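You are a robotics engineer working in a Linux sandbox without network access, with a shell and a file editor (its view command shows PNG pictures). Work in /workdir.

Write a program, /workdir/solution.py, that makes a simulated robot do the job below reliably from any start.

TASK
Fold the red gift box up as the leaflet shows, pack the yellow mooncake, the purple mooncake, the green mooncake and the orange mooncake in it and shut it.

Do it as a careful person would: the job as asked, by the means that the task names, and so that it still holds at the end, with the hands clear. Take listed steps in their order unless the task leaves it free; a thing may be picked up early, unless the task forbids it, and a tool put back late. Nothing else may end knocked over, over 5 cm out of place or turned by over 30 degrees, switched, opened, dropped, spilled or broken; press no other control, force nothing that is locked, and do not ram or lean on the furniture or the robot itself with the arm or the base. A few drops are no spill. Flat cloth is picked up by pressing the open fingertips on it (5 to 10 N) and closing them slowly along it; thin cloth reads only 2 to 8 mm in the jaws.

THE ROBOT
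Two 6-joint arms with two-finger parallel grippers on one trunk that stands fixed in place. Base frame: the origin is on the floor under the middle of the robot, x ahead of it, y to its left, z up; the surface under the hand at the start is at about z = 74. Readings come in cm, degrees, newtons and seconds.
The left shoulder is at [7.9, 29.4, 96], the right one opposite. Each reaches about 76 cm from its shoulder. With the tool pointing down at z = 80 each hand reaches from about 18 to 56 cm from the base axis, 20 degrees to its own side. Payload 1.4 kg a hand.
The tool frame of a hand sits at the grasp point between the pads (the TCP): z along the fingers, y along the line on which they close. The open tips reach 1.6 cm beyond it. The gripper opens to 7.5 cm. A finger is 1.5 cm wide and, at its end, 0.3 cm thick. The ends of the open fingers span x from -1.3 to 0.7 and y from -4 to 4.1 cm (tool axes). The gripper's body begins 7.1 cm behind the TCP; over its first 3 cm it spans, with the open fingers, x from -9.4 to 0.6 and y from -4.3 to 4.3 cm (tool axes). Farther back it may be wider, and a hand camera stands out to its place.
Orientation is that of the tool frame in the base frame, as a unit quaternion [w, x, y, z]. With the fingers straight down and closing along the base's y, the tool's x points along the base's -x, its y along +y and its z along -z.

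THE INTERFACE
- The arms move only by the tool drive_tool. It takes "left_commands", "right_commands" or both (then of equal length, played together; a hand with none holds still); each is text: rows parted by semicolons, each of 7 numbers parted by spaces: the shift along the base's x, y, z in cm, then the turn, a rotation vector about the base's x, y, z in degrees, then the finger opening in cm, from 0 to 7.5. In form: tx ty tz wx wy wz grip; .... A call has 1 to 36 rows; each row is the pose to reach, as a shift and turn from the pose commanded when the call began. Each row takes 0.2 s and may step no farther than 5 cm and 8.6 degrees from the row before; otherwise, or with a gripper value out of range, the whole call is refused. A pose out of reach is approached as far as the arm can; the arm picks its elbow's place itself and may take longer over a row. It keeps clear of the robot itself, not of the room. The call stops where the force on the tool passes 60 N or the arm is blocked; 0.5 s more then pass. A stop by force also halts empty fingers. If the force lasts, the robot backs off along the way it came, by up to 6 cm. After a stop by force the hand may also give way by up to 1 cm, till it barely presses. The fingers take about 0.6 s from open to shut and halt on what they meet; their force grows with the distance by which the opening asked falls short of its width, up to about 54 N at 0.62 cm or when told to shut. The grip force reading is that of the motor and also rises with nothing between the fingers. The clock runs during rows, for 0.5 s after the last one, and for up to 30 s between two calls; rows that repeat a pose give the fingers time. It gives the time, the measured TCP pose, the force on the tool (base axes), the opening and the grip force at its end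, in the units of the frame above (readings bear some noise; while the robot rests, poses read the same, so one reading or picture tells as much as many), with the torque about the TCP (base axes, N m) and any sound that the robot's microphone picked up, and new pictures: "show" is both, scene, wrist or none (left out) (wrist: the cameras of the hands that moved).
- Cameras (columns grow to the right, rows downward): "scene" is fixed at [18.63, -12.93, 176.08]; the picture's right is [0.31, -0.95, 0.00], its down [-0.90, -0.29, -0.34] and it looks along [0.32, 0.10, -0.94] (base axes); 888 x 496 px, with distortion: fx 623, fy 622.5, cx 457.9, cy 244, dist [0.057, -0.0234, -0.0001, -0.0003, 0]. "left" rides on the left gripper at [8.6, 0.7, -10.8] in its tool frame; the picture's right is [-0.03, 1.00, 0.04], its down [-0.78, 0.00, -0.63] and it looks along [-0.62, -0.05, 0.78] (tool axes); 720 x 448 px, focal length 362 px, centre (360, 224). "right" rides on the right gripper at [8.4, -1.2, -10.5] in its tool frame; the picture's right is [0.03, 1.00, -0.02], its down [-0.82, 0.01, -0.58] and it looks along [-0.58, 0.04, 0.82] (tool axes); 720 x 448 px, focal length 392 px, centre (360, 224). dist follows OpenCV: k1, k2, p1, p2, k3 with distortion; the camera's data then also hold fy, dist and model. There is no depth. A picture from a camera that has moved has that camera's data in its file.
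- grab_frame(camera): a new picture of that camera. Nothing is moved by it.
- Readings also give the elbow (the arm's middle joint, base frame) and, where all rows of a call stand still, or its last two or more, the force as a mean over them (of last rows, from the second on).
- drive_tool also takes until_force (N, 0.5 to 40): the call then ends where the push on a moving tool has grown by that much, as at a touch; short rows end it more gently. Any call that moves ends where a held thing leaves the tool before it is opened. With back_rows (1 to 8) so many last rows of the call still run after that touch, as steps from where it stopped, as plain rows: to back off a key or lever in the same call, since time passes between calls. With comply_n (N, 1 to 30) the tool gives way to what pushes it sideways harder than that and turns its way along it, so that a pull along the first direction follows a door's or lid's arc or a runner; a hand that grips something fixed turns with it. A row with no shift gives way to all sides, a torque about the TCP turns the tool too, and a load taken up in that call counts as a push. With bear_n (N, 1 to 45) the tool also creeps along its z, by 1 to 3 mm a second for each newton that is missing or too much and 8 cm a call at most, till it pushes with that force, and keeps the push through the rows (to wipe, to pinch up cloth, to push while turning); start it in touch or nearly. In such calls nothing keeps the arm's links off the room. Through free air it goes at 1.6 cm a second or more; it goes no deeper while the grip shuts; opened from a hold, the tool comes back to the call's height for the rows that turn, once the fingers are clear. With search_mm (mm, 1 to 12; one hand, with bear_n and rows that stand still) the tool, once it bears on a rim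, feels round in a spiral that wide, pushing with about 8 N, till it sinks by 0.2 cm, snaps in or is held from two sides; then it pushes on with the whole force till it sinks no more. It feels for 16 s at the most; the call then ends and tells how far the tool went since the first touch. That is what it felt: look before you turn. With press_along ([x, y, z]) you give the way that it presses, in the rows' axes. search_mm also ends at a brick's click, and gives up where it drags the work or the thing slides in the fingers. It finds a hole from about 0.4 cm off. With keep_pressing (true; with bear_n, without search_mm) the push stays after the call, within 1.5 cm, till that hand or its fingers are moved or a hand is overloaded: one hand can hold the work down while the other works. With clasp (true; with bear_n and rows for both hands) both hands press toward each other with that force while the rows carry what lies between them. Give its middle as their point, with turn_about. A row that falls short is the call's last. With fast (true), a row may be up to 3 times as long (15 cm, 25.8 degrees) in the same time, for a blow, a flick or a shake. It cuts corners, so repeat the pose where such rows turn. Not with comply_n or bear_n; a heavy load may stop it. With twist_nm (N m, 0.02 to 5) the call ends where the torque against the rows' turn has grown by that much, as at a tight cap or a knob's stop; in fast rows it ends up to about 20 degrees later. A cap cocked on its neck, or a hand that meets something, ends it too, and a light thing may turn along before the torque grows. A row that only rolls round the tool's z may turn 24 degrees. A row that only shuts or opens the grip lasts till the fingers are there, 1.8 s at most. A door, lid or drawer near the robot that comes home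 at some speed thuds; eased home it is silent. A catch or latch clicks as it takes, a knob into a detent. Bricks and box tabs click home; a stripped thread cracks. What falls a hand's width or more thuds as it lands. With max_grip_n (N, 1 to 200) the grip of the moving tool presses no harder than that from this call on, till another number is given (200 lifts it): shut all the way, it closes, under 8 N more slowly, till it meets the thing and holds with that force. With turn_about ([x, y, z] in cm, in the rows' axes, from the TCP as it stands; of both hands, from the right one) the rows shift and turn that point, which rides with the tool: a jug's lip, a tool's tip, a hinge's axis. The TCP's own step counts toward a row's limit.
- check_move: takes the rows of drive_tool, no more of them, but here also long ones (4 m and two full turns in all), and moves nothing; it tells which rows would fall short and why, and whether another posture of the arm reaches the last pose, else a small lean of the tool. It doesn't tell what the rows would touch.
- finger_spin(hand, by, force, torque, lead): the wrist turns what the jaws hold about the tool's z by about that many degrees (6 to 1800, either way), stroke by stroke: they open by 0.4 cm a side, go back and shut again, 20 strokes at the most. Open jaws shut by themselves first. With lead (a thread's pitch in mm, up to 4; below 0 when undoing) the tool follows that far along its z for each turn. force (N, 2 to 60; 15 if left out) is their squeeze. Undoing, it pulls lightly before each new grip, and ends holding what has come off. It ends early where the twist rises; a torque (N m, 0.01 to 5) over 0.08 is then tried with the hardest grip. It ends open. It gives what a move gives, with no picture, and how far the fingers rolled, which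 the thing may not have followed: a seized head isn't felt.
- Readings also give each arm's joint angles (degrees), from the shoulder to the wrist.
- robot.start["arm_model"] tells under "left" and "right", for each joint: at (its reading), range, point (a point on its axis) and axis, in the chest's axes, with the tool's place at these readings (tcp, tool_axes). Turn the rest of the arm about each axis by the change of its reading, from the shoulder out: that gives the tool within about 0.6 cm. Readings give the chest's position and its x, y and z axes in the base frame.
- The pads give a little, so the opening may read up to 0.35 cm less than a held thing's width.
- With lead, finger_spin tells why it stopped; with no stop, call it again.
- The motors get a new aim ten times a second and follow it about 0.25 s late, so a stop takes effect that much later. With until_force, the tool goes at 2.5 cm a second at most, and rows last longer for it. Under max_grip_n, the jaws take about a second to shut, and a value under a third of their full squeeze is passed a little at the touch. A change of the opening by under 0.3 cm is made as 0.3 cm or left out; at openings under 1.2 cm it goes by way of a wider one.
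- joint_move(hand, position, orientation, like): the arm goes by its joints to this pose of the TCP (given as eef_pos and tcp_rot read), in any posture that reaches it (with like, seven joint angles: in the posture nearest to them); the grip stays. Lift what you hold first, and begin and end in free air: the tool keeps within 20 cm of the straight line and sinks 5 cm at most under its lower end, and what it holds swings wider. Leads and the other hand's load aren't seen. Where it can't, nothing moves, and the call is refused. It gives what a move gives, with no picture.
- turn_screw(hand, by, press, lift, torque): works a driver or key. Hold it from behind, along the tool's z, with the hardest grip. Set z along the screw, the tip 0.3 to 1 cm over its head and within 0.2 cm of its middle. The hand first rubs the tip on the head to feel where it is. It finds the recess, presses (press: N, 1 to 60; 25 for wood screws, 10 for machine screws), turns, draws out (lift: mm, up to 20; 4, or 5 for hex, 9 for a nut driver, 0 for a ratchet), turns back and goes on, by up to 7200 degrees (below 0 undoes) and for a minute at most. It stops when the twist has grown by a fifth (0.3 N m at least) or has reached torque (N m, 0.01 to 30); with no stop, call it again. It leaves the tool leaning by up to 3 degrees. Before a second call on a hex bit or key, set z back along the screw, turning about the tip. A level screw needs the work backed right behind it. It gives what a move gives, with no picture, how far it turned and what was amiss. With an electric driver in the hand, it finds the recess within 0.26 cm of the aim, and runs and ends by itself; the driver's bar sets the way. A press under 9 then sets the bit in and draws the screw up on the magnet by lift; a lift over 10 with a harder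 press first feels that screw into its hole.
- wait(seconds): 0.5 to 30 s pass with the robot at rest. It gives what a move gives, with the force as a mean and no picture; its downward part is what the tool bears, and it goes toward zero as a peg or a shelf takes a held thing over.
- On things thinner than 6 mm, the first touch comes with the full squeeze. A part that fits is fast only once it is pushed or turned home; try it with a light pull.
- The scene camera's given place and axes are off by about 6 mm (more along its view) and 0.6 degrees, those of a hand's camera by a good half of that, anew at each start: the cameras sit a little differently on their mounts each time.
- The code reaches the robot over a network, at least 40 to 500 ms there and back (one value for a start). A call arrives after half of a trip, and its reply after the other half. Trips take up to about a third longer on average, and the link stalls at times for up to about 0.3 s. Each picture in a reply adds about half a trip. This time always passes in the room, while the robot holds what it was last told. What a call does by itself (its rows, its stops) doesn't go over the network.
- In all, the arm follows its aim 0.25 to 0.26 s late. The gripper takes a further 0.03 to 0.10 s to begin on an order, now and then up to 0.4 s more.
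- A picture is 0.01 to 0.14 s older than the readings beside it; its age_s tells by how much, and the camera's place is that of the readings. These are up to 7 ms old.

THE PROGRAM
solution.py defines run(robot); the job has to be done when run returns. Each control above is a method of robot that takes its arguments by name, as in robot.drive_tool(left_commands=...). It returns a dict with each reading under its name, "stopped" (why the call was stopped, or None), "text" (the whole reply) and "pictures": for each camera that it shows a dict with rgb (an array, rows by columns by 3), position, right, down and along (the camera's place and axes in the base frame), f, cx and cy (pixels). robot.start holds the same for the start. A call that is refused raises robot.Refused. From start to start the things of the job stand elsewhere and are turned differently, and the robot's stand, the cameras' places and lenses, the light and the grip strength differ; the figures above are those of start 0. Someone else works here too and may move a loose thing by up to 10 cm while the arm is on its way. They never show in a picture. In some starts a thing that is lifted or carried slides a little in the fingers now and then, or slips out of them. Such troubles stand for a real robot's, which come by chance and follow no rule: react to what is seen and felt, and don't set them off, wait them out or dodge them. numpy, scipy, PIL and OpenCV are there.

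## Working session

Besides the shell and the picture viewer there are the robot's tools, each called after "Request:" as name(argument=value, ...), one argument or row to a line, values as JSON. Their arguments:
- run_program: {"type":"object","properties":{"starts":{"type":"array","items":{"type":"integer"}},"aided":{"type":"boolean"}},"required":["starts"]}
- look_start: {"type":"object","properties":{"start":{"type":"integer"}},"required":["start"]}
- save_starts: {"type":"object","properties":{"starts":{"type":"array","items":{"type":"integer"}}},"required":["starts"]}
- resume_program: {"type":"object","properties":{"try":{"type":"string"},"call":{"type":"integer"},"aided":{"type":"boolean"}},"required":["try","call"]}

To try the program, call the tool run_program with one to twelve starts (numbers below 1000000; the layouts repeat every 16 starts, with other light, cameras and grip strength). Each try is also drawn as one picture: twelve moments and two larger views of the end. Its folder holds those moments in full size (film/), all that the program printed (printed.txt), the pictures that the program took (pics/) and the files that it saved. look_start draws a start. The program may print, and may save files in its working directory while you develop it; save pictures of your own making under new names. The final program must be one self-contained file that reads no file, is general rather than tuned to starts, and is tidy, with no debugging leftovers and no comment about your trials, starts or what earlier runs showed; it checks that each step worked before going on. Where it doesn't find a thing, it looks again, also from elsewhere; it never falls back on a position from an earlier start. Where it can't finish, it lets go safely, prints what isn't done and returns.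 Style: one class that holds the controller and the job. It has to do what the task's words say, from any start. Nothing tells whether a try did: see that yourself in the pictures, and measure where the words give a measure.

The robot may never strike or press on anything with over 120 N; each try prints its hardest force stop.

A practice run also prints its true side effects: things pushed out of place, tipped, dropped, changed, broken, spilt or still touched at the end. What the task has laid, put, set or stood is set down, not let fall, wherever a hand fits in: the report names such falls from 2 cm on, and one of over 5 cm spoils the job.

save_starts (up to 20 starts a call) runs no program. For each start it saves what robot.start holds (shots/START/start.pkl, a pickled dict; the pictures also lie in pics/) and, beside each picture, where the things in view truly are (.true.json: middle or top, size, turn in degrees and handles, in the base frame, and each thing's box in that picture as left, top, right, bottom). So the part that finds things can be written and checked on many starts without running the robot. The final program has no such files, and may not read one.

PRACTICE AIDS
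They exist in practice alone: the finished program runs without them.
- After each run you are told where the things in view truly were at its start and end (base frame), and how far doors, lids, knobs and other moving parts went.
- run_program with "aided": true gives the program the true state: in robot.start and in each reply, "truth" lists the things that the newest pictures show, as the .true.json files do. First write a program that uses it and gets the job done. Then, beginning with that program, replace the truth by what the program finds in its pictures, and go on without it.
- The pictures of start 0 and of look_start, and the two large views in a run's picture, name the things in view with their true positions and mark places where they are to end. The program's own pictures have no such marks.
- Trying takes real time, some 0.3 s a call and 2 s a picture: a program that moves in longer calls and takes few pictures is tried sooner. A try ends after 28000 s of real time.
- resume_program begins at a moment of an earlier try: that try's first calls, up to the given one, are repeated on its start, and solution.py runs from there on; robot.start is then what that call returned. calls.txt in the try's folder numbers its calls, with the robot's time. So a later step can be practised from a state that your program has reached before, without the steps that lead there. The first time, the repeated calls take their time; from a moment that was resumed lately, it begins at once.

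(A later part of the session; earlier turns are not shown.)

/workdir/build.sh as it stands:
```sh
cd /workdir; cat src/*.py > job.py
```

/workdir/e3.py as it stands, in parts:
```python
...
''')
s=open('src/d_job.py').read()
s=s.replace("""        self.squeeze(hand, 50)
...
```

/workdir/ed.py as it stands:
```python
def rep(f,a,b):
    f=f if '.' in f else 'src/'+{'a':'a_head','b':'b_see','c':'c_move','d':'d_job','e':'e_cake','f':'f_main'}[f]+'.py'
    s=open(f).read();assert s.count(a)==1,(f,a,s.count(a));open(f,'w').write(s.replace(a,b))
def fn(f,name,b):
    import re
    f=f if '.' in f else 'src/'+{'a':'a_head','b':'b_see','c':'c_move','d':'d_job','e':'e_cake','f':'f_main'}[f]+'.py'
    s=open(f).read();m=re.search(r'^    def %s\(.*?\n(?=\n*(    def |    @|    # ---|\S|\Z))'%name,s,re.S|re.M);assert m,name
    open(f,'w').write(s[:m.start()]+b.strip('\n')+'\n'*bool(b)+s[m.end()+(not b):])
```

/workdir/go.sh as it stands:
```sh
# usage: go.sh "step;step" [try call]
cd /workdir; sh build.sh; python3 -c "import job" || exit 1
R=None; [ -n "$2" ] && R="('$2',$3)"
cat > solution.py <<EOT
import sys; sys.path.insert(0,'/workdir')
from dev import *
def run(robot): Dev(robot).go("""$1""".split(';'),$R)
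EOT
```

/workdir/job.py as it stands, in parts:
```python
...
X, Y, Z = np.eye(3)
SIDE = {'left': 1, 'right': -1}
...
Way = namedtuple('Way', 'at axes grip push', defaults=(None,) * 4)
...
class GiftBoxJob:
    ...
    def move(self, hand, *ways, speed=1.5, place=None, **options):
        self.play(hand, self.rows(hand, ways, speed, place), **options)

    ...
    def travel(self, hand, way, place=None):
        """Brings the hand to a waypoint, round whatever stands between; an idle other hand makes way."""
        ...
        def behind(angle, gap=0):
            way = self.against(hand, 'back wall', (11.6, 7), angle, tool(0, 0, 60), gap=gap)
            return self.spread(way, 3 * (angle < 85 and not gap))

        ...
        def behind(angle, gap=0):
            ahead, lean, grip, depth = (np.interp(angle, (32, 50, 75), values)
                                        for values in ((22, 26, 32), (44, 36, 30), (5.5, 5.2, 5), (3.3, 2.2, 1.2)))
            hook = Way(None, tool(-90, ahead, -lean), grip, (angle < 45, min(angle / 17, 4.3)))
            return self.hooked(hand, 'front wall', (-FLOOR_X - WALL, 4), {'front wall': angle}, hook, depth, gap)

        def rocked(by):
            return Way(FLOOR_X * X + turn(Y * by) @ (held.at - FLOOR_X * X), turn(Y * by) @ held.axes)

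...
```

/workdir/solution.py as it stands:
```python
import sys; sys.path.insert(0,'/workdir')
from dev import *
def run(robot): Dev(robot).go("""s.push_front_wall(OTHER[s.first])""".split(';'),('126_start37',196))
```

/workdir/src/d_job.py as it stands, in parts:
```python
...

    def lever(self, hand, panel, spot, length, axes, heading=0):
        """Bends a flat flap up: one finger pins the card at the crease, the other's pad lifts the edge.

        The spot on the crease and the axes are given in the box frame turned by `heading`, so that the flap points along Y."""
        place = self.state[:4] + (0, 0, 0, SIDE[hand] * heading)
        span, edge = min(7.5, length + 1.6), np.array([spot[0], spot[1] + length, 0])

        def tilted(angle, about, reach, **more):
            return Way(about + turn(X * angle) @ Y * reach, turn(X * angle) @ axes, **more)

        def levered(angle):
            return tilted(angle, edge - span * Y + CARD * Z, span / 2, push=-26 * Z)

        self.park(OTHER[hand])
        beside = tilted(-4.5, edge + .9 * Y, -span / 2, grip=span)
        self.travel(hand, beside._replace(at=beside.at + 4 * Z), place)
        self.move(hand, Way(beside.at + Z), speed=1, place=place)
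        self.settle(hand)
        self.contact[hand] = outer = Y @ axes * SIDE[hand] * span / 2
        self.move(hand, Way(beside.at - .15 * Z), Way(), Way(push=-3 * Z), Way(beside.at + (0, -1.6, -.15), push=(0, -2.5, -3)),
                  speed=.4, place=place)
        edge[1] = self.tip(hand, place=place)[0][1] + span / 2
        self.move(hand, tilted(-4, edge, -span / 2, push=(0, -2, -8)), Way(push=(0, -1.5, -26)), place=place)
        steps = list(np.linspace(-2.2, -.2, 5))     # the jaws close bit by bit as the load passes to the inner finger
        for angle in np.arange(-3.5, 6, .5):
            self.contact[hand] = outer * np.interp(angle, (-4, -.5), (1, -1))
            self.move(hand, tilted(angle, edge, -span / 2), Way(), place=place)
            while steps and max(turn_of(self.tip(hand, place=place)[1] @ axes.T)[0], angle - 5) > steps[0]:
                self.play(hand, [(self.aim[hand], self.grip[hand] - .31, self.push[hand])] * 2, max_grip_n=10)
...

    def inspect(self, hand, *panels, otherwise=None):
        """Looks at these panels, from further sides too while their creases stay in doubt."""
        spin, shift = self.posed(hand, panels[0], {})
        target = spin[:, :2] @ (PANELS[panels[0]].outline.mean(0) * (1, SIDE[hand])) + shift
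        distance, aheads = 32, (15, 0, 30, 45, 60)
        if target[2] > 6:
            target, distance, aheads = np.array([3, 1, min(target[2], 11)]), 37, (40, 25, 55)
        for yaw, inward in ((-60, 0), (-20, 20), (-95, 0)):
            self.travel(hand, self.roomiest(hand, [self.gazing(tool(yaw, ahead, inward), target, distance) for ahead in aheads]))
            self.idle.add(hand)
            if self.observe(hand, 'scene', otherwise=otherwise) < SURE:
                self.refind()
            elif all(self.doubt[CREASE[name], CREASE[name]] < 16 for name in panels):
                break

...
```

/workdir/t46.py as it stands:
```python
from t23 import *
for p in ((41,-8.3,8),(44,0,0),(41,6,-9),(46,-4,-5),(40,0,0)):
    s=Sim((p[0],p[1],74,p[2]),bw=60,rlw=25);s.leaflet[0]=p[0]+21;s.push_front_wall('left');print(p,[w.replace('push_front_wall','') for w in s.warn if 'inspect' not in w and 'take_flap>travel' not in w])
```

```bash
cd /workdir && sh build.sh && cat t23.py | head -70 && python3 t46.py 2>&1 | cut -c1-400 | tail
```

```text
import os;os.environ['OMP_NUM_THREADS']=os.environ['OPENBLAS_NUM_THREADS']='1'
from sim import *
import sys,pickle
from multiprocessing import Pool
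def summary(s):
    o={}
    for w in s.warn:
        p=w.split()[0].split('>');k=[x for x in p if x not in('travel','follow','steer','squeeze','until','bend','steady','hold_down','latch','let_go','slide_box')][-1]+':'+w.split()[1]
        for n,v in re.findall(r'(trunk|leaf|cmd):(\S+)',w):
            if float(v)<(-.6 if n=='arm' else 0): o[k,n]=min(o.get((k,n),9),float(v))
        m=re.search(r'miss (\S+)cm (\d+)',w)
        if m and (int(m[2])>7 if p[-1]!='travel' else int(m[2])>25): o[k,'deg']=max(o.get((k,'deg'),0),int(m[2]))
    return ' | '.join('%s %s%s'%(*k,v) for k,v in o.items())
def one(p):
    s=Sim((p[0],p[1],74,p[2]),bw=58,llw=25);s.leaflet[0]=110;s.slide_box=lambda *a:0
    try: s.push_front_wall('left');s.fold_ears();s.fold_side_walls();s.fold_lid_flaps();s.close_box()
    except Unfinished as e: return str(p)+' EXC '+str(e)
    return str(p)+' '+summary(s)
if __name__=='__main__':
    for l in Pool(2).map(one,[(44,0,0),(41,0,0),(38,0,0),(47,0,0),(44,6,0),(44,12,0),(44,0,10),(44,0,-10),(41,0,-10),(41,6,-10),(41,-6,-10),(41,-6,-18),(41,6,10),(41,6,18),(41,12,0),(41,12,10)],1): print(l[:420])
Traceback (most recent call last):
  File "/workdir/t46.py", line 3, in <module>
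    s=Sim((p[0],p[1],74,p[2]),bw=60,rlw=25);s.leaflet[0]=p[0]+21;s.push_front_wall('left');print(p,[w.replace('push_front_wall','') for w in s.warn if 'inspect' not in w and 'take_flap>travel' not in w])
                                                                 ~~~~~~~~~~~~~~~~~^^^^^^^^
  File "/workdir/job.py", line 1294, in push_front_wall
    self.travel(hand, first._replace(at=first.at + (-4.5, 0, 3.5)))
    ~~~~~~~~~~~^^^^^^^^^^^^^^^^^^^^^^^^^^^^^^^^^^^^^^^^^^^^^^^^^^^^
  File "/workdir/job.py", line 961, in travel
    raise Unfinished(f'the {hand} hand has no free way')
job.Unfinished: the left hand has no free way
```

```bash
cd /workdir && cat src/e_cake.py
```

```text
    # ------------------------------------------------------------------------ the mooncakes

    def on_table(self, points):
        """Points in the frame of the leaflet, which stands square at the back of the table."""
        return (points - self.leaflet[:3]) @ turn(Z * self.leaflet[3])

    @staticmethod
    def nearer_hand(place):
        return 'left' if place[1] > 0 else 'right'

    def may_be(self, name, square):
        """Whether a square has the hue of this cake and is not known to be another one."""
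        lowest, highest = CAKE_HUES[name]
        return lowest < square.hue < highest and self.apart(square.place, self.cakes_but(name)) > 4

    @staticmethod
    def apart(place, others):
        return min((np.linalg.norm(place[:2] - other[:2]) for other in others), default=np.inf)

    def sight(self, name, view, least):
        """The places on the table that look like this cake in a view."""
        for square in self.squares(view, np.array([40, 0, self.state[2]]), 75, .35, [self.cake_size - .1], range(0, 90, 15)):
            back, side, _ = self.on_table(square.place[:3])
            if (self.table_front - 10 < back < 25 * (abs(side) > LEAFLET_HALF + 5) and abs(side) < TABLE_HALF
                    and square.score > least and self.may_be(name, square)):
                yield square.place

    def measure(self, view, place, name, leniency):
        """Fits a square block to the edges near a place; gives nothing unless it is this cake."""
        pose, chance = self.camera_pose(self.state, view), np.random.default_rng(0)
        image = np.log(view.picture['rgb'].astype(np.float32) + 15)
        unit = np.array([(x, y, z) for z in (1, 0) for x, y in ((.5, -.5), (.5, .5), (-.5, .5), (-.5, -.5))])
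        starts, ends = np.r_[0:8, 0:4], np.array([1, 2, 3, 0, 5, 6, 7, 4, 4, 5, 6, 7])

        def corners(blocks):
            x, y, heading, size, height = blocks.T[..., None]
            u, v = size * unit[:, 0], size * unit[:, 1]
            return np.stack([x + u * cos(heading) - v * sin(heading), y + u * sin(heading) + v * cos(heading),
                             place[2] + height * unit[:, 2]], -1)

        def rate(blocks, reach):
            points = corners(blocks)
            facing = ((points[:, :4] - points[:, [3, 0, 1, 2]]) * (pose[0] - points[:, :4])).sum(2) > 0
            pixels = project(view.picture, pose, points)
            along = pixels[:, ends] - pixels[:, starts]
            length = np.linalg.norm(along, axis=2) + 1e-6
            normal = (along[..., ::-1] * (reach, -reach) / length[..., None])[:, :, None]
            line = pixels[:, starts, None] + along[:, :, None] * np.linspace(.08, .92, 8)[:, None]
            smooth = cv2.GaussianBlur(image, (0, 0), reach / 2)
            one, other, free = (sample(plane, spots.reshape(len(blocks), -1, 2)).reshape(len(blocks), 12, 8, -1)
                                for plane, spots in ((smooth, line + normal), (smooth, line - normal), (view.free, line)))
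            step = ((one - other) * (free > 0)).mean(2)
            step = np.linalg.norm(2 * step - 1.3 * step.mean(2, keepdims=True), axis=2)
            weight = np.c_[facing | True, facing, (facing != np.roll(facing, 1, 1)) / 2]
            return (weight * step / (step + .25)).sum(1) / weight.sum(1)

        blocks = np.c_[place[:2] + chance.uniform(-2.5, 2.5, (9000, 2)), chance.uniform(0, 90, 9000),
                       np.tile((self.cake_size, CAKE_HEIGHT), (9000, 1))]
        for reach in (5, 4, 3, 2.5, 2, 1.6, 1.4, 1.2):
            scores = rate(blocks, reach)
            best = blocks[np.argsort(-scores)[:int(3 * reach ** 2)]]
            blocks = best[chance.integers(len(best), size=1500)] + chance.normal(size=(1500, 5)) * (1, 1, 15, .8, .4) * reach / 30
            blocks[:, 3:] = np.clip(blocks[:, 3:], (4.9, 2.1), (6.2, 2.8))
        x, y, heading, size, _ = best[0]
        place = np.array([x, y, place[2], place[3] + wrap(heading - place[3], 90)])
        hue, saturation = self.top_tint(view, place)
        square = Square(scores.max(), place, size, hue)
        if square.score > .52 - leniency and saturation > .1 and self.may_be(name, square):
            return square

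    def top_tint(self, view, place, front=-2):
        """The colour that shows where the top of a cake would be."""
        spots = np.array([(x, y, CAKE_HEIGHT) for x in np.linspace(front, 2, 9) for y in np.linspace(-2, 2, 9)])
        pixels = project(view.picture, self.camera_pose(self.state, view), spots[None] @ turn(Z * place[3]).T + place[:3])
        return self.tint(view.camera, sample(view.picture['rgb'], pixels))

    def look_at(self, place, aheads=(20, 35, 5, 50, -10, -20), yaws=(0, -40, 40, -80, 80)):
        """A view of a place on the table from above, past the robot's trunk."""
        hand = self.nearer_hand(place)
        frame = np.r_[place[:3], bearing(*(place[:3] - shoulder(hand))[:2])]
        ways = [self.gazing(tool(yaw, ahead), 0 * Z, distance) for distance in (28, 36) for ahead in aheads for yaw in yaws]
        rays = np.array([self.frame(hand, frame)[1] @ (way.at + way.axes @ EYE) for way in ways])
        gaps = place[0] + rays[:, 0] / rays[:, 2] * (TRUNK[1, 2] - place[2]) - TRUNK[1, 0]
        ways = [way for way, gap in zip(ways, gaps) if gap >= min(3, np.median(gaps))]
        self.travel(hand, self.roomiest(hand, ways, place=frame), frame)
        self.idle.add(hand)
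        return self.view(hand)

    def hints(self, name, last, least):
        """Where a cake may be: where it lay last, else where a camera shows it, else where a search finds it."""
        search = [self.leaflet[:3] + turn(Z * self.leaflet[3]) @ (back, k * side, 0)
                  for back, side in ((-33, 34), (-14, 28), (-20, 42), (-33, 10)) for k in (1, -1)]
        yield from last
        yield from self.sight(name, self.view('scene'), least)
        for spot in last + search:
            yield from islice(self.sight(name, self.look_at(spot), least), 2)
            yield from self.sight(name, self.view('scene'), least)

    def locate(self, name):
        """Finds a cake and measures it from close by; a second search goes after fainter signs."""
        last = [self.cakes.pop(name)] if name in self.cakes else []
        for least, leniency in ((.42, 0), (.28, .05)):
            ruled_out = []
            for hint in self.hints(name, last, least):
                if self.apart(hint, ruled_out) < 2.5:
                    continue
                ruled_out.append(hint)
                cake = (self.measure(self.look_at(hint), hint, name, leniency)
                        or self.measure(self.look_at(hint, yaws=(60, -60, 20)), hint, name, leniency))
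                if cake:
                    self.sizes_seen.append(cake.size)
                    self.cakes[name], self.cake_size = cake.place, np.percentile(self.sizes_seen, 25)
                    return cake.place
        raise Unfinished(f'the {name} mooncake is not to be found')

    def grasp(self, hand, name, place, aheads):
        """The best waypoint with the jaws astride a cake, in the cake's frame, and the room that it leaves."""
        things = self.things(name)
        ways = [Way(turn(Z * yaw) @ (min(.3, (25 - ahead) / 30), 0, .7), tool(yaw, ahead), 7.5)
                for ahead in aheads for yaw in (0, 90, -90, 180)]
        return max(((way, round(self.room(hand, way, things, 3.5, place), 1)) for way in ways), key=lambda pair: pair[1])

    def strain(self, hand, name, place, aheads):
        """How hard it is for a hand to take a cake at a place."""
        return 20 * max(0, .3 - self.grasp(hand, name, place, aheads)[1]) + 3 * (hand != self.nearer_hand(place))

    def close_in(self, hand, way, name, leniency):
        """Brings the jaws over a cake and finds it from there; its size in the picture tells how far off it is."""
        place = self.cakes[name]
        for _ in range(3):
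            self.travel(hand, way._replace(at=way.at + 3 * (Z - way.axes[:, 2])), place)
            self.settle(hand)
            self.idle.add(hand)
            view = self.view(hand)
            cake = self.measure(view, place, name, leniency)
            if not cake or abs(cake.place[3] - place[3]) > 10:
                return None
            eye = self.camera_pose(self.state, view)[0]
            aimed, place = place, np.r_[eye + (cake.place[:3] - eye) * self.cake_size / cake.size, cake.place[3]]
            if np.linalg.norm(place[:2] - aimed[:2]) < 1.5:
                return place

    def pick(self, hand, name, aheads):
        """Takes a cake gently and lifts it; tells the hand's pose in the frame of the cake."""
        for leniency in (0, .08, .12, .16, .2):     # in the hand's shadow a cake may hardly stand out from the table
            way, room = self.grasp(hand, name, self.locate(name), aheads)
            if room < -2:
                break
            place = self.close_in(hand, way, name, leniency)
            if place is None:
                continue
            self.move(hand, way._replace(at=way.at + 2.6 * Z), place=place, speed=1)
            self.settle(hand)
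            self.move(hand, way, place=place, speed=.7)
            self.squeeze(hand, CAKE_GRIP)
            self.squeeze(hand, CAKE_GRIP)
            held = Way(*self.tip(hand, place=place))
            self.move(hand, Way(way.at + 4 * Z), place=place, speed=.7)
            if self.holds_cake(hand):
                quarter = turn(-Z * 90 * round(bearing(*held.axes[:2, 1]) / 90 - 1))
                del self.cakes[name]
                self.idle.discard(hand)
                self.carried[hand] = name, held, place
                return Way(quarter @ held.at, quarter @ held.axes)
            self.move(hand, Way(grip=7.5))
        raise Unfinished(f'the {name} mooncake cannot be picked up')

    def holds_cake(self, hand):
        return abs(self.width(hand) - self.cake_size) < .7

    def put(self, hand, held, place, height, short=0):
        """Sets the cake down, `short` of its place, and slides it home; tells whether it was held to the end."""
        name = self.carried[hand][0]
        self.travel(hand, held._replace(at=held.at + (-short, 0, height)), place)
        self.settle(hand)
        kept = self.holds_cake(hand)
        if kept:
            self.move(hand, Way(held.at + (-short, 0, .5)), place=place, speed=.7)
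            self.settle(hand)
            home = held.at + .4 * X * (short > 0)
            self.move(hand, Way(home + .3 * Z), Way(), Way(home - .1 * Z), Way(), place=place, speed=.3)
            self.move(hand, Way(grip=self.width(hand) + .9), Way(), Way(), place=place)
            self.move(hand, Way(held.at + (-short, 0, height + 1)), place=place, speed=1)
        del self.carried[hand]
        self.move(hand, Way(grip=7.5))
        self.cakes[name] = place
        self.idle.add(hand)
        return kept

    def bother(self, name, place, boxes):
        """How much a cake at this place is in the way, and how hard it is to take up for packing."""
        return 4 * self.intrusion(place, boxes) + max(self.strain(self.nearer_hand(place), name, place, [ahead]) for ahead in SLOPES)

    @staticmethod
    def intrusion(place, boxes):
        """How far a place lies within the room that the hands need around the box at any of its places."""
        x, y, _ = np.array([(place[:3] - box[:3]) @ turn(Z * box[3]) for box in boxes]).T
        return np.min([np.interp(x, (16, 24), (36, 29)) - np.abs(y), x + 21, 36 - x], 0).max(initial=0)

    def free_spots(self, hand, name, boxes):
        """Places on a hand's side of the table at which a cake may wait, each after its cost."""
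        spots = []
        for back, side in np.mgrid[self.table_front + 6:5:2, -54:55:2].reshape(2, -1).T:
            at = self.leaflet[:3] + turn(Z * self.leaflet[3]) @ (back, side, 0)
            out = (at - shoulder(hand))[:2]
            gap = self.apart(at, self.cakes_but(name))
            cost = (8 * max(0, 11 - gap) + (np.linalg.norm(out) - 42) ** 2 / 50 + max(0, abs(side) - 48)
                    + 10 * max(0, self.table_front + 4 + abs(side) / 10 - back))
            if hand == self.nearer_hand(at):
                spots.append((cost, np.r_[at, bearing(*out)]))
        spots.sort(key=lambda spot: spot[0] + 4 * self.intrusion(spot[1], boxes))
        return [(cost + self.bother(name, spot, boxes), spot) for cost, spot in spots[:30]]

    def set_aside(self, name, boxes):
        """Moves a cake to where it is out of the way and easy to take up again, as long as that gains anything."""
        for _ in range(3):
            start = self.cakes[name] if name in self.cakes else self.locate(name)
            bother = self.bother(name, start, boxes)
            spots = {hand: self.free_spots(hand, name, boxes) if bother > 6 else [] for hand in SIDE}
            choices = [(cost + self.strain(hand, name, start, ANY_SLOPE), hand)
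                       for hand in SIDE for cost, _ in sorted(spots[hand], key=lambda spot: spot[0])[:1] if cost + 4 < bother]
            if not choices:
                break
            hand = min(choices)[1]
            held, things = self.pick(hand, name, ANY_SLOPE), self.things()
            _, spot = min(spots[hand], key=lambda spot: spot[0] - 20 * min(.5, self.room(hand, held, things, 3.5, spot[1])))
            self.put(hand, held, spot, 4)
            self.locate(name)
        self.cleared.add(name)

    def lies_at(self, name, place):
        """Looks whether the top of this cake, not red card, shows at a place in the box."""
        lowest, highest = CAKE_HUES[name]
        return lowest < self.top_tint(self.look_at(place, (5, 20)), place, 0)[0] < highest

    def pack(self, name, end, side):
        """Lays a cake into a quarter of the box, as far back as it goes, so that the tuck finds room in front."""
        def strain(hand):
            return self.strain(hand, name, self.cakes[name], [SLOPES[end > 0]])

        if name not in self.cakes or min(map(strain, SIDE)) > 25:
            self.set_aside(name, [self.state[:4]])
        hand = min(SIDE, key=strain)
        held = self.pick(hand, name, [SLOPES[end > 0]])
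        size = self.cake_size
        self.expect()
        self.inspect(OTHER[hand], 'front wall')
        x = FLOOR_X - CARD / 2 - size * (1 - end / 2)
        place = np.r_[self.state[:3] + turn(Z * self.state[3]) @ (x, side * (size / 2 + .9), CARD), self.state[3]]
        if self.put(hand, held, place, WALL + 1.5, 1.2 if end > 0 else FLOOR_X - CARD / 2 - size) and self.lies_at(name, place):
            self.packed.add(name)
```

```bash
cd /workdir && python3 - <<'E'
from ed import *
rep('d',"""        self.travel(hand, first._replace(at=first.at + (-4.5, 0, 3.5)))
        self.move(helper, rocked(10), rocked(20), speed=.5)
        self.move(hand, Way(first.at - 4.5 * X), speed=.7)
""","""        self.travel(hand, Way(first.at + (-4, 0, 3.5), behind(90).axes, first.grip))
        self.move(helper, rocked(10), rocked(20), speed=.5)
        self.move(hand, Way(first.at - (4, 0, .3)), speed=.7)
""")
E
sh build.sh; python3 t46.py 2>&1 | cut -c1-600 | tail
```

```text
(41, -8.3, 8) ['>follow l  cmd:-0.2', '>follow l  cmd:-0.5', '>follow l  cmd:-0.7', '>follow l  cmd:-0.7', '>follow l  cmd:-0.7', '>follow l  cmd:-0.7', '>follow l  cmd:-0.6', '>follow l  cmd:-0.4', '>follow l  cmd:-0.2', ' l  cmd:-0.8', '>let_go r  cmd:-0.1']
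(44, 0, 0) []
(41, 6, -9) []
(46, -4, -5) []
(40, 0, 0) []
```

```bash
cd /workdir && sh go.sh "s.push_front_wall(OTHER[s.first])" 126_start37 196; cat dev.py | head -120
```

```text
from job import *
import pickle,time,os,sys,traceback,shutil
np.set_printoptions(suppress=True,linewidth=220,precision=1)
def fm(v): return ','.join('%.1f'%x for x in v)
def ab(n): return ''.join(x[0] for x in n.split()) if n!='lid' else 'lid'
class Spy:
    def __init__(s,robot,job): s.robot=robot;s.job=job;s.start=robot.start;s.Refused=robot.Refused
    def __getattr__(s,n):
        f=getattr(s.robot,n)
        def g(**k):
            s.job.n+=1;r=f(**k);s.job.note(r);return r
        return g
class Dev(GiftBoxJob):
    def __init__(s,robot):
        s.n=0;s.T={};s.fresh={};s.f=open('log.txt','w');s.nobs=0
        super().__init__(Spy(robot,s));s.note(robot.start);shutil.copy('/workdir/job.py','job_used.py')
    def log(s,*a): print(*a,file=s.f,flush=True)
    def note(s,r):
        for e in r.get('truth') or []:
            n=e['name'].replace('red gift box ','');s.T[n]=e;s.fresh[n]=s.n
        ex={k:v for k,v in r.items() if not k.startswith(('left_','right_','chest','stopped in','head')) and 'allow a turn' not in k and k not in('text','t','truth','pictures','arm_model') and v}
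        if ex: s.log('   !!',ex)
        elif re.search('click|thud|crack|sound|heard',r.get('text','')): s.log('   !! snd',re.findall('.{0,30}(?:click|thud|crack).{0,30}',r['text']))
    def tru(s,since,changed=False):
        o=[];last=s.__dict__.setdefault('last',{})
        for n,e in s.T.items():
            if s.fresh[n]<since: continue
            if 'now' in e: v='%s=%.0f'%(ab(n),e['now']);key=np.array([e['now']/2.])
            elif n=='red gift box': v='box(%.1f %.1f %.1f %d t%d)'%(*e['centre'],e['yaw']+90,e['tilt']);key=np.r_[np.array(e['centre'])*4,e['yaw']/1.5,e['tilt']/1.5]
            elif 'cake' in n and 'red gift box' in s.T and np.linalg.norm(np.subtract(e['centre'],s.T['red gift box']['centre']))<8 and n.split()[0] not in [c[0] for c in s.carried.values()]:
                b=s.T['red gift box'];p=np.subtract(e['centre'],b['centre'])@turn(Z*(b['yaw']+90));v='%s[%.1f %.1f %.1f]'%(n[:3],*p);key=np.r_[p*1.5,0,0]
            elif 'cake' in n: v='%s(%.1f %.1f %.1f %d t%d)'%(n[:3],*e['centre'],e['yaw'],e['tilt']);key=np.r_[np.array(e['centre'])*4,e['yaw']/2,e['tilt']/2]
            else: continue
            if n not in last or np.abs(key-last[n]).max()>=1:
                if n in last or 'now' not in e or abs(e['now'])>2: o.append(v)
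                last[n]=key
        return ' '.join(o)
    def play(s,hand,rws,**k):
        rows={hand:rws}
        who=[f.name for f in traceback.extract_stack() if f.name not in('play','move','<lambda>')][-1];info=[]
        for h,R in rows.items():
            ob=s.obstacles(h);c=np.min([s.clearance(h,m,g,ob,0 if who=='travel' else 9) for m,g,_ in R[::2]+R[-1:]],0);M=np.array([m for m,_,_ in R])
            lim=''.join(str(i+1) for i in np.flatnonzero(((M<=LOWEST+.01)|(M>=HIGHEST-.01)).any(0)))
            info.append(' '.join('%s:%.1f'%(n,v) for n,v in zip(('arm','card','table','trunk','leaf'),c) if v<(.5 if n!='card' or who=='travel' else -9))+(' LIM'+lim if lim else ''))
        try: super().play(hand,rws,**k)
        finally:
            for h,i in zip(rows,info):
                open('joints.txt','a').write(' '.join(map(str,[s.n,who,h,*s.aim[h].round(2),*s.motors(h).round(2),*s.drag[h].round(2),*s.push[h].round(1)]))+'\n')
                p=s.tip(h)[0];e=p-s.tip(h,s.aim[h])[0];t=s.tru(s.n);dull=who in('travel','let_up','hold_down') and not i and not t and np.abs(e).max()<1.3
                s.log('%s%3d %s'%('.' if dull else ' ',s.n,who[:9]),h[0],fm(p),'e',fm(e),'w%.1f'%s.width(h)+(' g%.1f'%s.reading[h+'_gripper_force'] if who=='pick' else ''),'F%.1f'%np.linalg.norm(s.push[h]) if who=='follow' else '',i,t)
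    def view(s,*a):
        v=super().view(*a);t=s.tru(s.n)
        if t: s.log(' %3d view'%s.n,t)
        return v
    def observe(s,*cams,views=(),**kw):
        n0=s.n;views=list(views)+[s.view(c) for c in cams];t=time.process_time()
        pickle.dump(dict(state=s.state.copy(),doubt=s.doubt.copy(),T={k:v for k,v in s.T.items() if s.fresh[k]>=n0},reading={k:v for k,v in s.reading.items() if k!='pictures'},cakes=s.cakes,red_level=s.red_level,
            views=[(v.camera,dict(v.picture,rgb=cv2.imencode('.jpg',v.picture['rgb'],[1,97,cv2.IMWRITE_JPEG_SAMPLING_FACTOR,cv2.IMWRITE_JPEG_SAMPLING_FACTOR_444])[1])) for v in views]),open('obs%03d.pkl'%s.n,'wb'))
        r=super().observe(views=views,**kw);b=s.T.get('red gift box');sd=np.sqrt(np.diag(s.doubt))
        d=s.state[:4]-(np.r_[b['centre'][:2],b['centre'][2]-.15,b['yaw']+90] if b else 0)
        s.log(' %3d OBS %s %.2f'%(s.n,''.join(v.camera[0] for v in views),r),fm(d),*['%s=%.0f%s%s'%(ab(n),s.angle(n),'?' if sd[i]>4 else '','(%.0f)'%s.T[n]['now'] if s.fresh.get(n,-1)>=n0 and abs(s.T[n]['now']-s.angle(n))>3 else '') for n,i in CREASE.items() if abs(s.angle(n))>3 or (s.fresh.get(n,-1)>=n0 and abs(s.T[n]['now'])>3)],'%.1fs'%(time.process_time()-t))
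        s.mark()
        return r
    def go(s,steps,resume=None):
        if resume:
            d=pickle.load(open('/workdir/runs/%s/at%03d.pkl'%resume,'rb'));d.pop('T');d.pop('fresh');s.__dict__.update(d)
            s.adrift=set(SIDE)
        for st in steps:
            s.log('==',st,'from call',s.n,'t',s.reading['t'])
            try: exec(st,dict(globals(),s=s))
            except Exception: s.log('EXC',repr(sys.exc_info()[1]),[(f.name,f.lineno) for f in traceback.extract_tb(sys.exc_info()[2])][2:]);break
            s.mark()
        s.last={};s.log('END',s.n,'t%d'%s.reading['t'],s.tru(0))
    def refind(s):
        s.log('NOTE refind',s.n);super().refind()
    def mark(s):
        pickle.dump({k:v for k,v in s.__dict__.items() if k not in('robot','f','reading')},open('at%03d.pkl'%s.n,'wb'))
    def measure(s,view,place,*a):
        r=super().measure(view,place,*a);T=[(np.linalg.norm(place[:2]-e['centre'][:2]),k,e) for k,e in s.T.items() if 'cake' in k]
        if T: d,k,e=min(T,key=lambda t:t[0]);s.log(' %3d MEAS'%s.n,k[:3],'d%.1f'%d,'%.2f err %s y%.0f sz%.1f h%d'%(r.score,fm(r.place[:2]-e['centre'][:2]),wrap(r.place[3]-e['yaw'],90),r.size-e['size'][0],r.hue) if r else 'NONE')
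        return r
    def lies_at(s,*a):
        r=super().lies_at(*a)
        if not r: s.log('NOTE not in box',s.n)
        return r
    def until(s,aim,done,action,*a):
        k=[]
        def act():
            s.log('--',aim,s.n,'AGAIN%d'%len(k) if k else '');s.mark();k.append(1)
            try: return action()
            except Unfinished as e: s.log('NOTE',s.n,str(e)[:90]);raise
        super().until(aim,done,act,*a)
    def wall(s,h,tag):
        o,t,i=[s.T[h+' '+n]['now'] for n in SIDE_WALL]
        s.log('  W',tag,'w%.2f'%s.width(h),o,t,'Y%.3f'%(9.8+6.3*cos(o)+.7*cos(o+t)+6.4*cos(o+t+i)),'z%.3f'%(6.3*sin(o)+.7*sin(o+t)+6.4*sin(o+t+i)-.15*abs(cos(o+t+i))),s.T[h+' back ear']['now'],s.T['red gift box']['tilt'],s.clicks or '')
    def dwell(s,*a):
        super().dwell(*a);f=sys._getframe(1)
        if f.f_code.co_name=='seat_tabs' and s.T: s.wall(f.f_locals['hand'],fm(s.push[f.f_locals['hand']]))
    def snap(s,h,name,target,half=40):
        v=s.view(h);P=s.frame(h)[0]+s.frame(h)[1]@target;px=project(v.picture,s.camera_pose(s.state,v),P)
        im=cv2.getRectSubPix(v.picture['rgb'],(3*half,2*half),tuple(map(float,px)))
        cv2.imwrite(name+'.png',cv2.resize(im,(600,400),interpolation=cv2.INTER_CUBIC)[...,::-1])
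ALL='s.survey();s.make_room();s.fold_end_walls();s.fold_ears();s.fold_side_walls();s.pack_cakes();s.fold_lid_flaps();s.close_box()'
```

Request:
resume_program(
  try="126_start37",
  call=196,
  aided=true,
)

```text
start 37: the program ran to its end; ended at 390 s after 43 calls; force stops 0; side effects: none; picture: runs/130_start37/film.png
truly, at the start (base frame, cm): red gift box middle [32.4, -5.8, 75.0], turned -108.0 degrees; yellow mooncake middle [38.5, 33.1, 76.0], turned -167.0 degrees; red gift box inside top [32.7, -5.9, 75.1], turned -108.0 degrees; purple mooncake middle [34.0, -49.9, 76.0], turned 70.0 degrees; green mooncake middle [47.4, -32.9, 76.0], turned -75.0 degrees; orange mooncake middle [50.1, 15.8, 76.0], turned 141.0 degrees; red gift box left front ear middle [27.2, 8.9, 75.0], turned to -0.0 degrees (shut 90.0, open 0.0); red gift box right wall top middle [27.2, -21.5, 75.0], turned to 0.0 degrees (shut 90.0, open 0.0); red gift box right back ear middle [37.5, -20.5, 75.0], turned to 0.0 degrees (shut 90.0, open 0.0); red gift box right inner wall middle [26.2, -24.7, 75.0], turned to 0.0 degrees (shut 90.0, open 0.0); red gift box right outer wall middle [28.3, -18.2, 75.0], turned to 0.0 degrees (shut 90.0, open 0.0); red gift box front wall middle [23.3, -2.9, 75.0], turned to 0.0 degrees (shut 90.0, open 0.0); red gift box left outer wall middle [36.4, 6.5, 75.0], turned to 0.0 degrees (shut 90.0, open 0.0); red gift box left wall top middle [37.5, 9.9, 75.0], turned to 0.0 degrees (shut 90.0, open 0.0); red gift box left inner wall middle [38.5, 13.1, 75.0], turned to 0.0 degrees (shut 90.0, open 0.0); red gift box right lid wing middle [47.1, -22.2, 75.0], turned to 0.0 degrees (shut 90.0, open 0.0)
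truly, at the end (base frame, cm): red gift box middle [44.7, -1.0, 75.0], turned -91.0 degrees; yellow mooncake middle [38.5, 33.1, 76.0], turned -167.0 degrees; red gift box inside top [45.1, -1.0, 75.1], turned -91.0 degrees; purple mooncake middle [34.0, -49.9, 76.0], turned 70.0 degrees; green mooncake middle [47.0, -41.7, 76.0], turned -109.0 degrees; orange mooncake middle [49.2, 40.2, 76.0], turned 105.0 degrees; red gift box left outer wall middle [44.8, 12.0, 75.0], turned to 0.0 degrees (shut 90.0, open 0.0); red gift box front wall middle [37.8, -1.0, 78.1], turned to 81.2 degrees (shut 90.0, open 0.0); red gift box back wall middle [52.8, -1.1, 77.7], turned to 58.9 degrees (shut 90.0, open 0.0); red gift box left back ear middle [52.7, 11.3, 77.6], turned to 1.3 degrees (shut 90.0, open 0.0); red gift box left front ear middle [37.9, 11.4, 78.0], turned to -0.8 degrees (shut 90.0, open 0.0); red gift box left lid wing middle [56.9, 9.7, 86.4], turned to 25.5 degrees (shut 90.0, open 0.0); red gift box left wall top middle [44.9, 15.5, 75.0], turned to -0.0 degrees (shut 90.0, open 0.0); red gift box lid middle [57.6, -1.1, 85.7], turned to 0.3 degrees (shut 90.0, open 0.0); red gift box left inner wall middle [44.9, 18.9, 75.0], turned to -0.0 degrees (shut 90.0, open 0.0); red gift box right front ear middle [37.7, -13.3, 78.0], turned to -0.8 degrees (shut 90.0, open 0.0)
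truly, parts that move: red gift box left front ear turns from 90 (shut) to 0 (open) degrees: -0 at the start, -6 to -0 on the way, -0.8 at the end; red gift box right wall top turns from 90 (shut) to 0 (open) degrees: 0 at the start, 0 to 0.1 on the way, 0.1 at the end; red gift box right back ear turns from 90 (shut) to 0 (open) degrees: 0 at the start, 0 to 0 on the way, 0 at the end; red gift box right inner wall turns from 90 (shut) to 0 (open) degrees: 0 at the start, 0 to 0 on the way, 0 at the end; red gift box right outer wall turns from 90 (shut) to 0 (open) degrees: 0 at the start, 0 to 0.9 on the way, -0 at the end; red gift box front wall turns from 90 (shut) to 0 (open) degrees: 0 at the start, 0 to 137.7 on the way, 81.2 at the end; red gift box left outer wall turns from 90 (shut) to 0 (open) degrees: 0 at the start, 0 to 0.8 on the way, 0 at the end; red gift box left wall top turns from 90 (shut) to 0 (open) degrees: 0 at the start, 0 to 0 on the way, -0 at the end
```

```bash
cd /workdir && cut -c1-200 runs/130_start37/log.txt | head -60
```

```text
== s.push_front_wall(OTHER[s.first]) from call 196 t 318.1
 197 travel l 7.4,17.0,11.0 e -0.5,0.3,-0.6 w4.0   LIM34 
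 199 take_flap l 10.3,11.2,10.5 e 0.0,-0.1,0.1 w4.0   
 200 settle l 10.6,11.2,10.6 e 0.3,-0.1,0.3 w4.0   
 201 settle l 10.5,11.2,10.4 e 0.2,-0.0,0.1 w4.0   
 202 settle l 10.5,11.3,10.4 e 0.3,0.0,0.0 w4.0   
 203 settle l 10.4,11.3,10.4 e 0.1,0.0,0.1 w4.0   
 204 squeeze l 10.2,11.2,10.3 e -0.1,-0.0,0.0 w0.2   
 205 let_go r -5.7,4.6,6.9 e 0.3,0.0,0.5 w2.6   
.206 travel r -11.5,4.4,6.1 e 0.1,0.4,-0.2 w5.5   
 208 push_fron l 13.8,11.2,8.5 e 0.2,-0.1,0.1 w0.2   box(45.1 -0.6 76.3 -4 t11) bw=55
 209 push_fron r -11.9,4.0,2.4 e -0.3,-0.0,-0.1 w5.5   box(44.6 -0.6 76.5 -4 t12)
 210 settle r -11.6,3.8,2.5 e 0.1,-0.2,0.1 w5.5   
 211 settle r -11.7,4.0,2.3 e -0.1,0.0,-0.2 w5.5   
 212 settle r -11.7,3.9,2.4 e 0.0,-0.1,0.0 w5.5   
 213 push_fron r -7.7,3.8,2.7 e -0.1,-0.2,-0.1 w5.5   
 214 push_fron l 11.3,11.2,9.3 e -0.6,-0.1,-0.2 w0.2   box(43.6 -0.6 76.6 -3 t14) bw=63
 215 leave_fla l 10.2,16.9,11.2 e -0.1,0.3,-0.5 w3.0   box(44.0 -0.7 76.5 -3 t14)
 216 travel l 1.7,5.8,4.1 e -0.5,-0.0,-0.2 w7.0   bw=60
 217 hold_down l 1.2,5.5,-1.1 e -1.0,-0.3,-1.4 w7.1   box(44.4 -1.0 75.0 -3 t0) fw=23
 218 follow r -7.6,4.4,3.3 e -0.1,0.4,-0.3 w5.2 F2.6  fw=36
 219 follow r -7.3,4.4,4.2 e 0.1,0.4,-0.2 w5.2 F3.0  fw=44
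 220 follow r -6.8,4.5,5.0 e 0.2,0.5,-0.0 w5.2 F3.5  fw=53
 221 follow r -6.6,4.5,5.2 e 0.0,0.5,-0.2 w5.2 F3.8  fw=56
 222 follow r -6.2,4.7,5.5 e 0.0,0.7,-0.4 w5.2 F4.3  fw=60
 223 follow r -5.7,4.9,5.6 e -0.1,0.9,-0.7 w5.2 F4.7  fw=64
 224 follow r -5.3,5.0,5.7 e -0.3,1.0,-0.7 w5.2 F4.9  box(44.8 -1.2 75.0 -1 t0) fw=67
 225 follow r -4.5,5.0,5.9 e -0.2,1.0,-0.6 w5.2 F5.4  fw=78
 226 follow r -3.6,4.9,6.1 e 0.1,0.9,-0.4 w5.2 F5.6  fw=90
 227 follow r -2.8,4.9,5.9 e 0.2,0.9,-0.5 w4.8 F5.4  fw=103
 228 follow r -2.4,4.9,5.7 e 0.0,0.9,-0.5 w4.8 F4.6  fw=108
 229 follow r -1.9,4.6,5.3 e -0.2,0.6,-0.5 w4.8 F4.1  fw=115
 230 follow r -1.4,4.6,5.0 e -0.2,0.6,-0.5 w4.8 F3.7  fw=124
 231 follow r -0.9,4.6,4.6 e -0.2,0.6,-0.5 w4.8 F3.2  fw=132
 232 follow r -0.6,4.6,4.4 e -0.3,0.6,-0.2 w4.8 F2.6  fw=137 rfe=-4 lfe=-4
 234 push_fron r -6.6,3.8,6.1 e 0.0,-0.2,0.3 w4.8   fw=81 rfe=-1 lfe=-1
 235 push_fron r -7.6,3.5,10.6 e -0.0,-0.3,0.6 w4.8   
.236 travel r -12.1,6.9,18.0 e 0.3,-0.6,0.1 w7.5   
 238 OBS rs 0.84 -0.4,-0.6,-0.2,-0.7 fw=82 bw=58 llw=27 0.6s
 239 let_go l 1.0,6.3,6.7 e 0.1,-0.0,-0.0 w7.0   
END 239 t390 box(44.7 -1.0 75.0 -1 t0) yel(38.5 33.1 76.0 -167 t0) pur(34.0 -49.9 76.0 70 t0) gre(47.0 -41.7 76.0 -109 t0) ora(49.2 40.2 76.0 105 t0) fw=81 llw=26 bw=59
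```

```bash
cd /workdir && python3 - <<'E'
from ed import *
import re
s=open('src/d_job.py').read()
a=s.index('    def lever(');b=s.index('    def inspect(')
t=s[a:b]
t=t.replace("axes, heading=0):","axes):").replace('''        """Bends a flat flap up: one finger pins the card at the crease, the other's pad lifts the edge.

        The spot on the crease and the axes are given in the box frame turned by `heading`, so that the flap points along Y."""
        place = self.state[:4] + (0, 0, 0, SIDE[hand] * heading)
''','''        """Bends a flat flap up: one finger pins the card at a spot of the crease, the other's pad lifts the edge."""
''').replace(", place=place","").replace(", place)",")")
t=t.replace("""push=(0, -2.5, -3)),
                  speed=.4)""","""push=(0, -2.5, -3)), speed=.4)""")
open('src/d_job.py','w').write(s[:a]+t+s[b:])
print(t)
E
cat t20.py; cat sim.py
```

```text
    def lever(self, hand, panel, spot, length, axes):
        """Bends a flat flap up: one finger pins the card at a spot of the crease, the other's pad lifts the edge."""
        span, edge = min(7.5, length + 1.6), np.array([spot[0], spot[1] + length, 0])

        def tilted(angle, about, reach, **more):
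            return Way(about + turn(X * angle) @ Y * reach, turn(X * angle) @ axes, **more)

        def levered(angle):
            return tilted(angle, edge - span * Y + CARD * Z, span / 2, push=-26 * Z)

        self.park(OTHER[hand])
        beside = tilted(-4.5, edge + .9 * Y, -span / 2, grip=span)
        self.travel(hand, beside._replace(at=beside.at + 4 * Z))
        self.move(hand, Way(beside.at + Z), speed=1)
        self.settle(hand)
        self.contact[hand] = outer = Y @ axes * SIDE[hand] * span / 2
        self.move(hand, Way(beside.at - .15 * Z), Way(), Way(push=-3 * Z), Way(beside.at + (0, -1.6, -.15), push=(0, -2.5, -3)), speed=.4)
        edge[1] = self.tip(hand)[0][1] + span / 2
        self.move(hand, tilted(-4, edge, -span / 2, push=(0, -2, -8)), Way(push=(0, -1.5, -26)))
        steps = list(np.linspace(-2.2, -.2, 5))     # the jaws close bit by bit as the load passes to the inner finger
        for angle in np.arange(-3.5, 6, .5):
            self.contact[hand] = outer * np.interp(angle, (-4, -.5), (1, -1))
            self.move(hand, tilted(angle, edge, -span / 2), Way())
            while steps and max(turn_of(self.tip(hand)[1] @ axes.T)[0], angle - 5) > steps[0]:
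                self.play(hand, [(self.aim[hand], self.grip[hand] - .31, self.push[hand])] * 2, max_grip_n=10)
                span, steps = self.width(hand), steps[1:]
            if not steps:
                break
        self.move(hand, *map(levered, np.r_[angle:angle + 4:.5, angle + 5:48:9j]))
        self.dwell(3)
        self.move(hand, *map(levered, np.linspace(48, 24, 5)))
        self.move(hand, Way(grip=span, push=-2 * Z), Way(grip=7.5, push=0 * Z))
        self.move(hand, Way(self.tip(hand)[0] + (0, 2, 5)), speed=1)
        self.expect({panel: 18}, slide=2)
        self.inspect(hand, panel)


from t23 import *
def one(i):
    T=tr.truth(i);b=T['red gift box'];s=Sim((*b['centre'][:2],b['centre'][2]-.15,wrap(b['yaw']+90)))
    s.leaflet=pickle.load(open('leaf.pkl','rb'))[i];s.leaflet[2]=s.state[2]
    s.table_front=s.on_table(s.obstacles('left')[0].data)[:,0].min()+2
    o='%d '%i
    try: s.fold_end_walls();s.fold_ears();s.fold_side_walls();s.fold_lid_flaps();s.close_box()
    except Unfinished as e: o+='EXC %s '%e
    if len(sys.argv)==2: print(s.state[:4],[w for w in s.warn if "leaf" in w])
    return o+str(s.B)+summary(s)
for l in Pool(2).map(one,list(map(int,sys.argv[1:])) or range(16),1): print(l[:400])
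from job import *
import traceback,tr
np.set_printoptions(suppress=True,linewidth=220,precision=1)
def fm(v): return ','.join('%.1f'%x for x in v)
class R: pass
class Sim(GiftBoxJob):
    def __init__(s,place=(44,0,74,0),**ang):
        r=R();r.start=tr.start(0);s.aim=None;r.Refused=KeyError
        super().__init__(r);s.state[:4]=place;s.leaflet=np.array([80,0,74,0.]);s.warn=[];s.set(**ang)
        for h in SIDE: s.aim[h]=s.solve(h,Way((33,34,97),tool(0,15)),WORLD)
    def set(s,**ang):
        for n,i in CREASE.items():
            a=''.join(x[0] for x in n.split()) if n!='lid' else 'lid'
            if a in ang: s.state[i]=ang[a]
            if n[:4] in('left','righ') and a[1:] in ang: s.state[i]=ang[a[1:]]
    def motors(s,h): return s.aim[h] if s.aim else super().motors(h)
    def width(s,h): return s.grip[h]
    def put(s,h,way,tips=False):
        m=s.solve(h,way);s.aim[h]=m;s.grip[h]=way.grip if way.grip is not None else s.grip[h];at,ax=s.tip(h)
        c=s.clearance(h,m,s.grip[h],s.obstacles(h),0 if tips else 9)
        return np.r_[np.linalg.norm(at-way.at),np.linalg.norm(turn_of(ax@way.axes.T)),c]
    def gaps(s,h,skip=2.0):
        "gap of the hand (without the last cm of the fingers) to each panel"
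        b=s.body(h);tip,ax=true_links(s.state,h,s.aim[h])[3];b=b[(b[:,:3]-tip)@ax[:,2]<-skip]
        T,S=panel_frames(s.state);o={}
        for i,n in enumerate(NAMES):
            l=(b[:,:3]-S[i])@T[i];out=np.maximum((BOUNDS[i,:,:2]@l[:,:2].T-BOUNDS[i,:,2:]).max(0),0)
            o[n]=(np.hypot(out,l[:,2]-.15)-.15-b[:,3]).min()
        return o
    def near(s,h,lim=.3,skip=2.0): return ' '.join('%s:%.1f'%(''.join(x[0] for x in n.split()),g) for n,g in s.gaps(h,skip).items() if g<lim)
    def solve(s,h,way,place=None):
        m=super().solve(h,way,place);at,ax=s.tip(h,m,place)
        s.miss=np.maximum(getattr(s,'miss',0),[np.linalg.norm(at-way.at),np.linalg.norm(turn_of(ax@way.axes.T))]);return m
    def play(s,h,rows,**k):
        who='>'.join(f.name for f in traceback.extract_stack() if f.name not in('play','move','<module>','<lambda>','attempt'))
        ob=s.obstacles(h);c=np.min([s.clearance(h,m,g,ob,0 if who.endswith('travel') else 9) for m,g,_ in rows[::2]+rows[-1:]],0)
        w=' '.join('%s:%.1f'%(n,v) for n,v in zip(('arm','card','table','trunk','leaf'),c) if v<(.3 if n!='card' or who.endswith('travel') else -9))
        o=OTHER[h];ob_=s.body(o,s.aim[o]+s.give(o,s.aim[o],s.push[o]),s.grip[o])
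        g=min((cdist(b[:,:3],ob_[:,:3])-b[:,3:]-ob_[:,3]).min() for b in (s.body(h,m+s.give(h,m,p),g) for m,g,p in rows[::2]+rows[-1:]))
        if g<3: w+=' cmd:%.1f'%(g-3)
        if s.miss[0]>.3 or s.miss[1]>5: w+=' miss %.1fcm %.0fdeg'%tuple(s.miss)
        if getattr(s,'watch',None) and not who.endswith('travel'):
            o={}
            for r in rows:
                s.aim[h],s.grip[h]=r[:2]
                for n,g in s.gaps(h).items(): o[n]=min(g,o.get(n,9))
            w+=''.join(' %s:%.1f'%(''.join(x[0] for x in n.split()),g) for n,g in o.items() if g<1.2 and re.search(s.watch,n))
        if w: s.warn.append('%s %s %s'%(who,h[0],w))
        s.miss=np.zeros(2);s.aim[h],s.grip[h],s.push[h]=rows[-1]
    def room(s,*a,**k):
        m=getattr(s,'miss',np.zeros(2));r=super().room(*a,**k);s.miss=m;return r
    def bench(s,*a):
        r=super().bench(*a);s.miss=np.zeros(2);s.__dict__.setdefault('B',[]).append(r[[0,1,3]].astype(int).tolist());return r
    def settle(s,h): pass
    def view(s,*a): pass
    def observe(s,*a,**k): s.doubt=np.diag(np.minimum(np.diag(s.doubt),1));return .9
    def dwell(s,*a): s.clicks=1
    def refind(s): pass
    def pinch(s,h,*a): s.squeeze(h,50)
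```

Request:
look_start(
  start=8,
)

```text
t: 0.0
left_eef_pos: [27.1, -2.07, 94.91]
left_tcp_rot: [0.005, 0.007, 1.0, 0.0]
left_wrist_force: [-0.3, 0.6, -0.2]
left_torque: [-0.02, -0.03, 0.0]
left_width: 7.49
left_gripper_force: 0.1
left_joint angles: [51.7, 31.1, 0.0, 71.7, 76.8, 90.4, 50.9]
left_elbow: [15.69, 17.7, 118.6]
right_eef_pos: [35.03, -38.85, 94.67]
right_tcp_rot: [0.0, -0.007, 1.0, -0.003]
right_wrist_force: [0.9, 0.2, 0.0]
right_torque: [-0.01, 0.0, 0.01]
right_width: 7.49
right_gripper_force: 0.1
right_joint angles: [-14.6, 16.4, 0.0, 93.3, 70.2, 90.4, -15.4]
right_elbow: [15.09, -32.39, 121.27]
chest position: [0.0, 0.01, 96.0]
chest axes: [[1.0, -0.0005, 0.0], [0.0005, 1.0, 0.0], [0.0, 0.0, 1.0]]
pictures: runs/131_start8/pics/000_scene.png, runs/131_start8/pics/000_right.png, runs/131_start8/pics/000_left.png
```

View /workdir/runs/131_start8/pics/000_scene.png

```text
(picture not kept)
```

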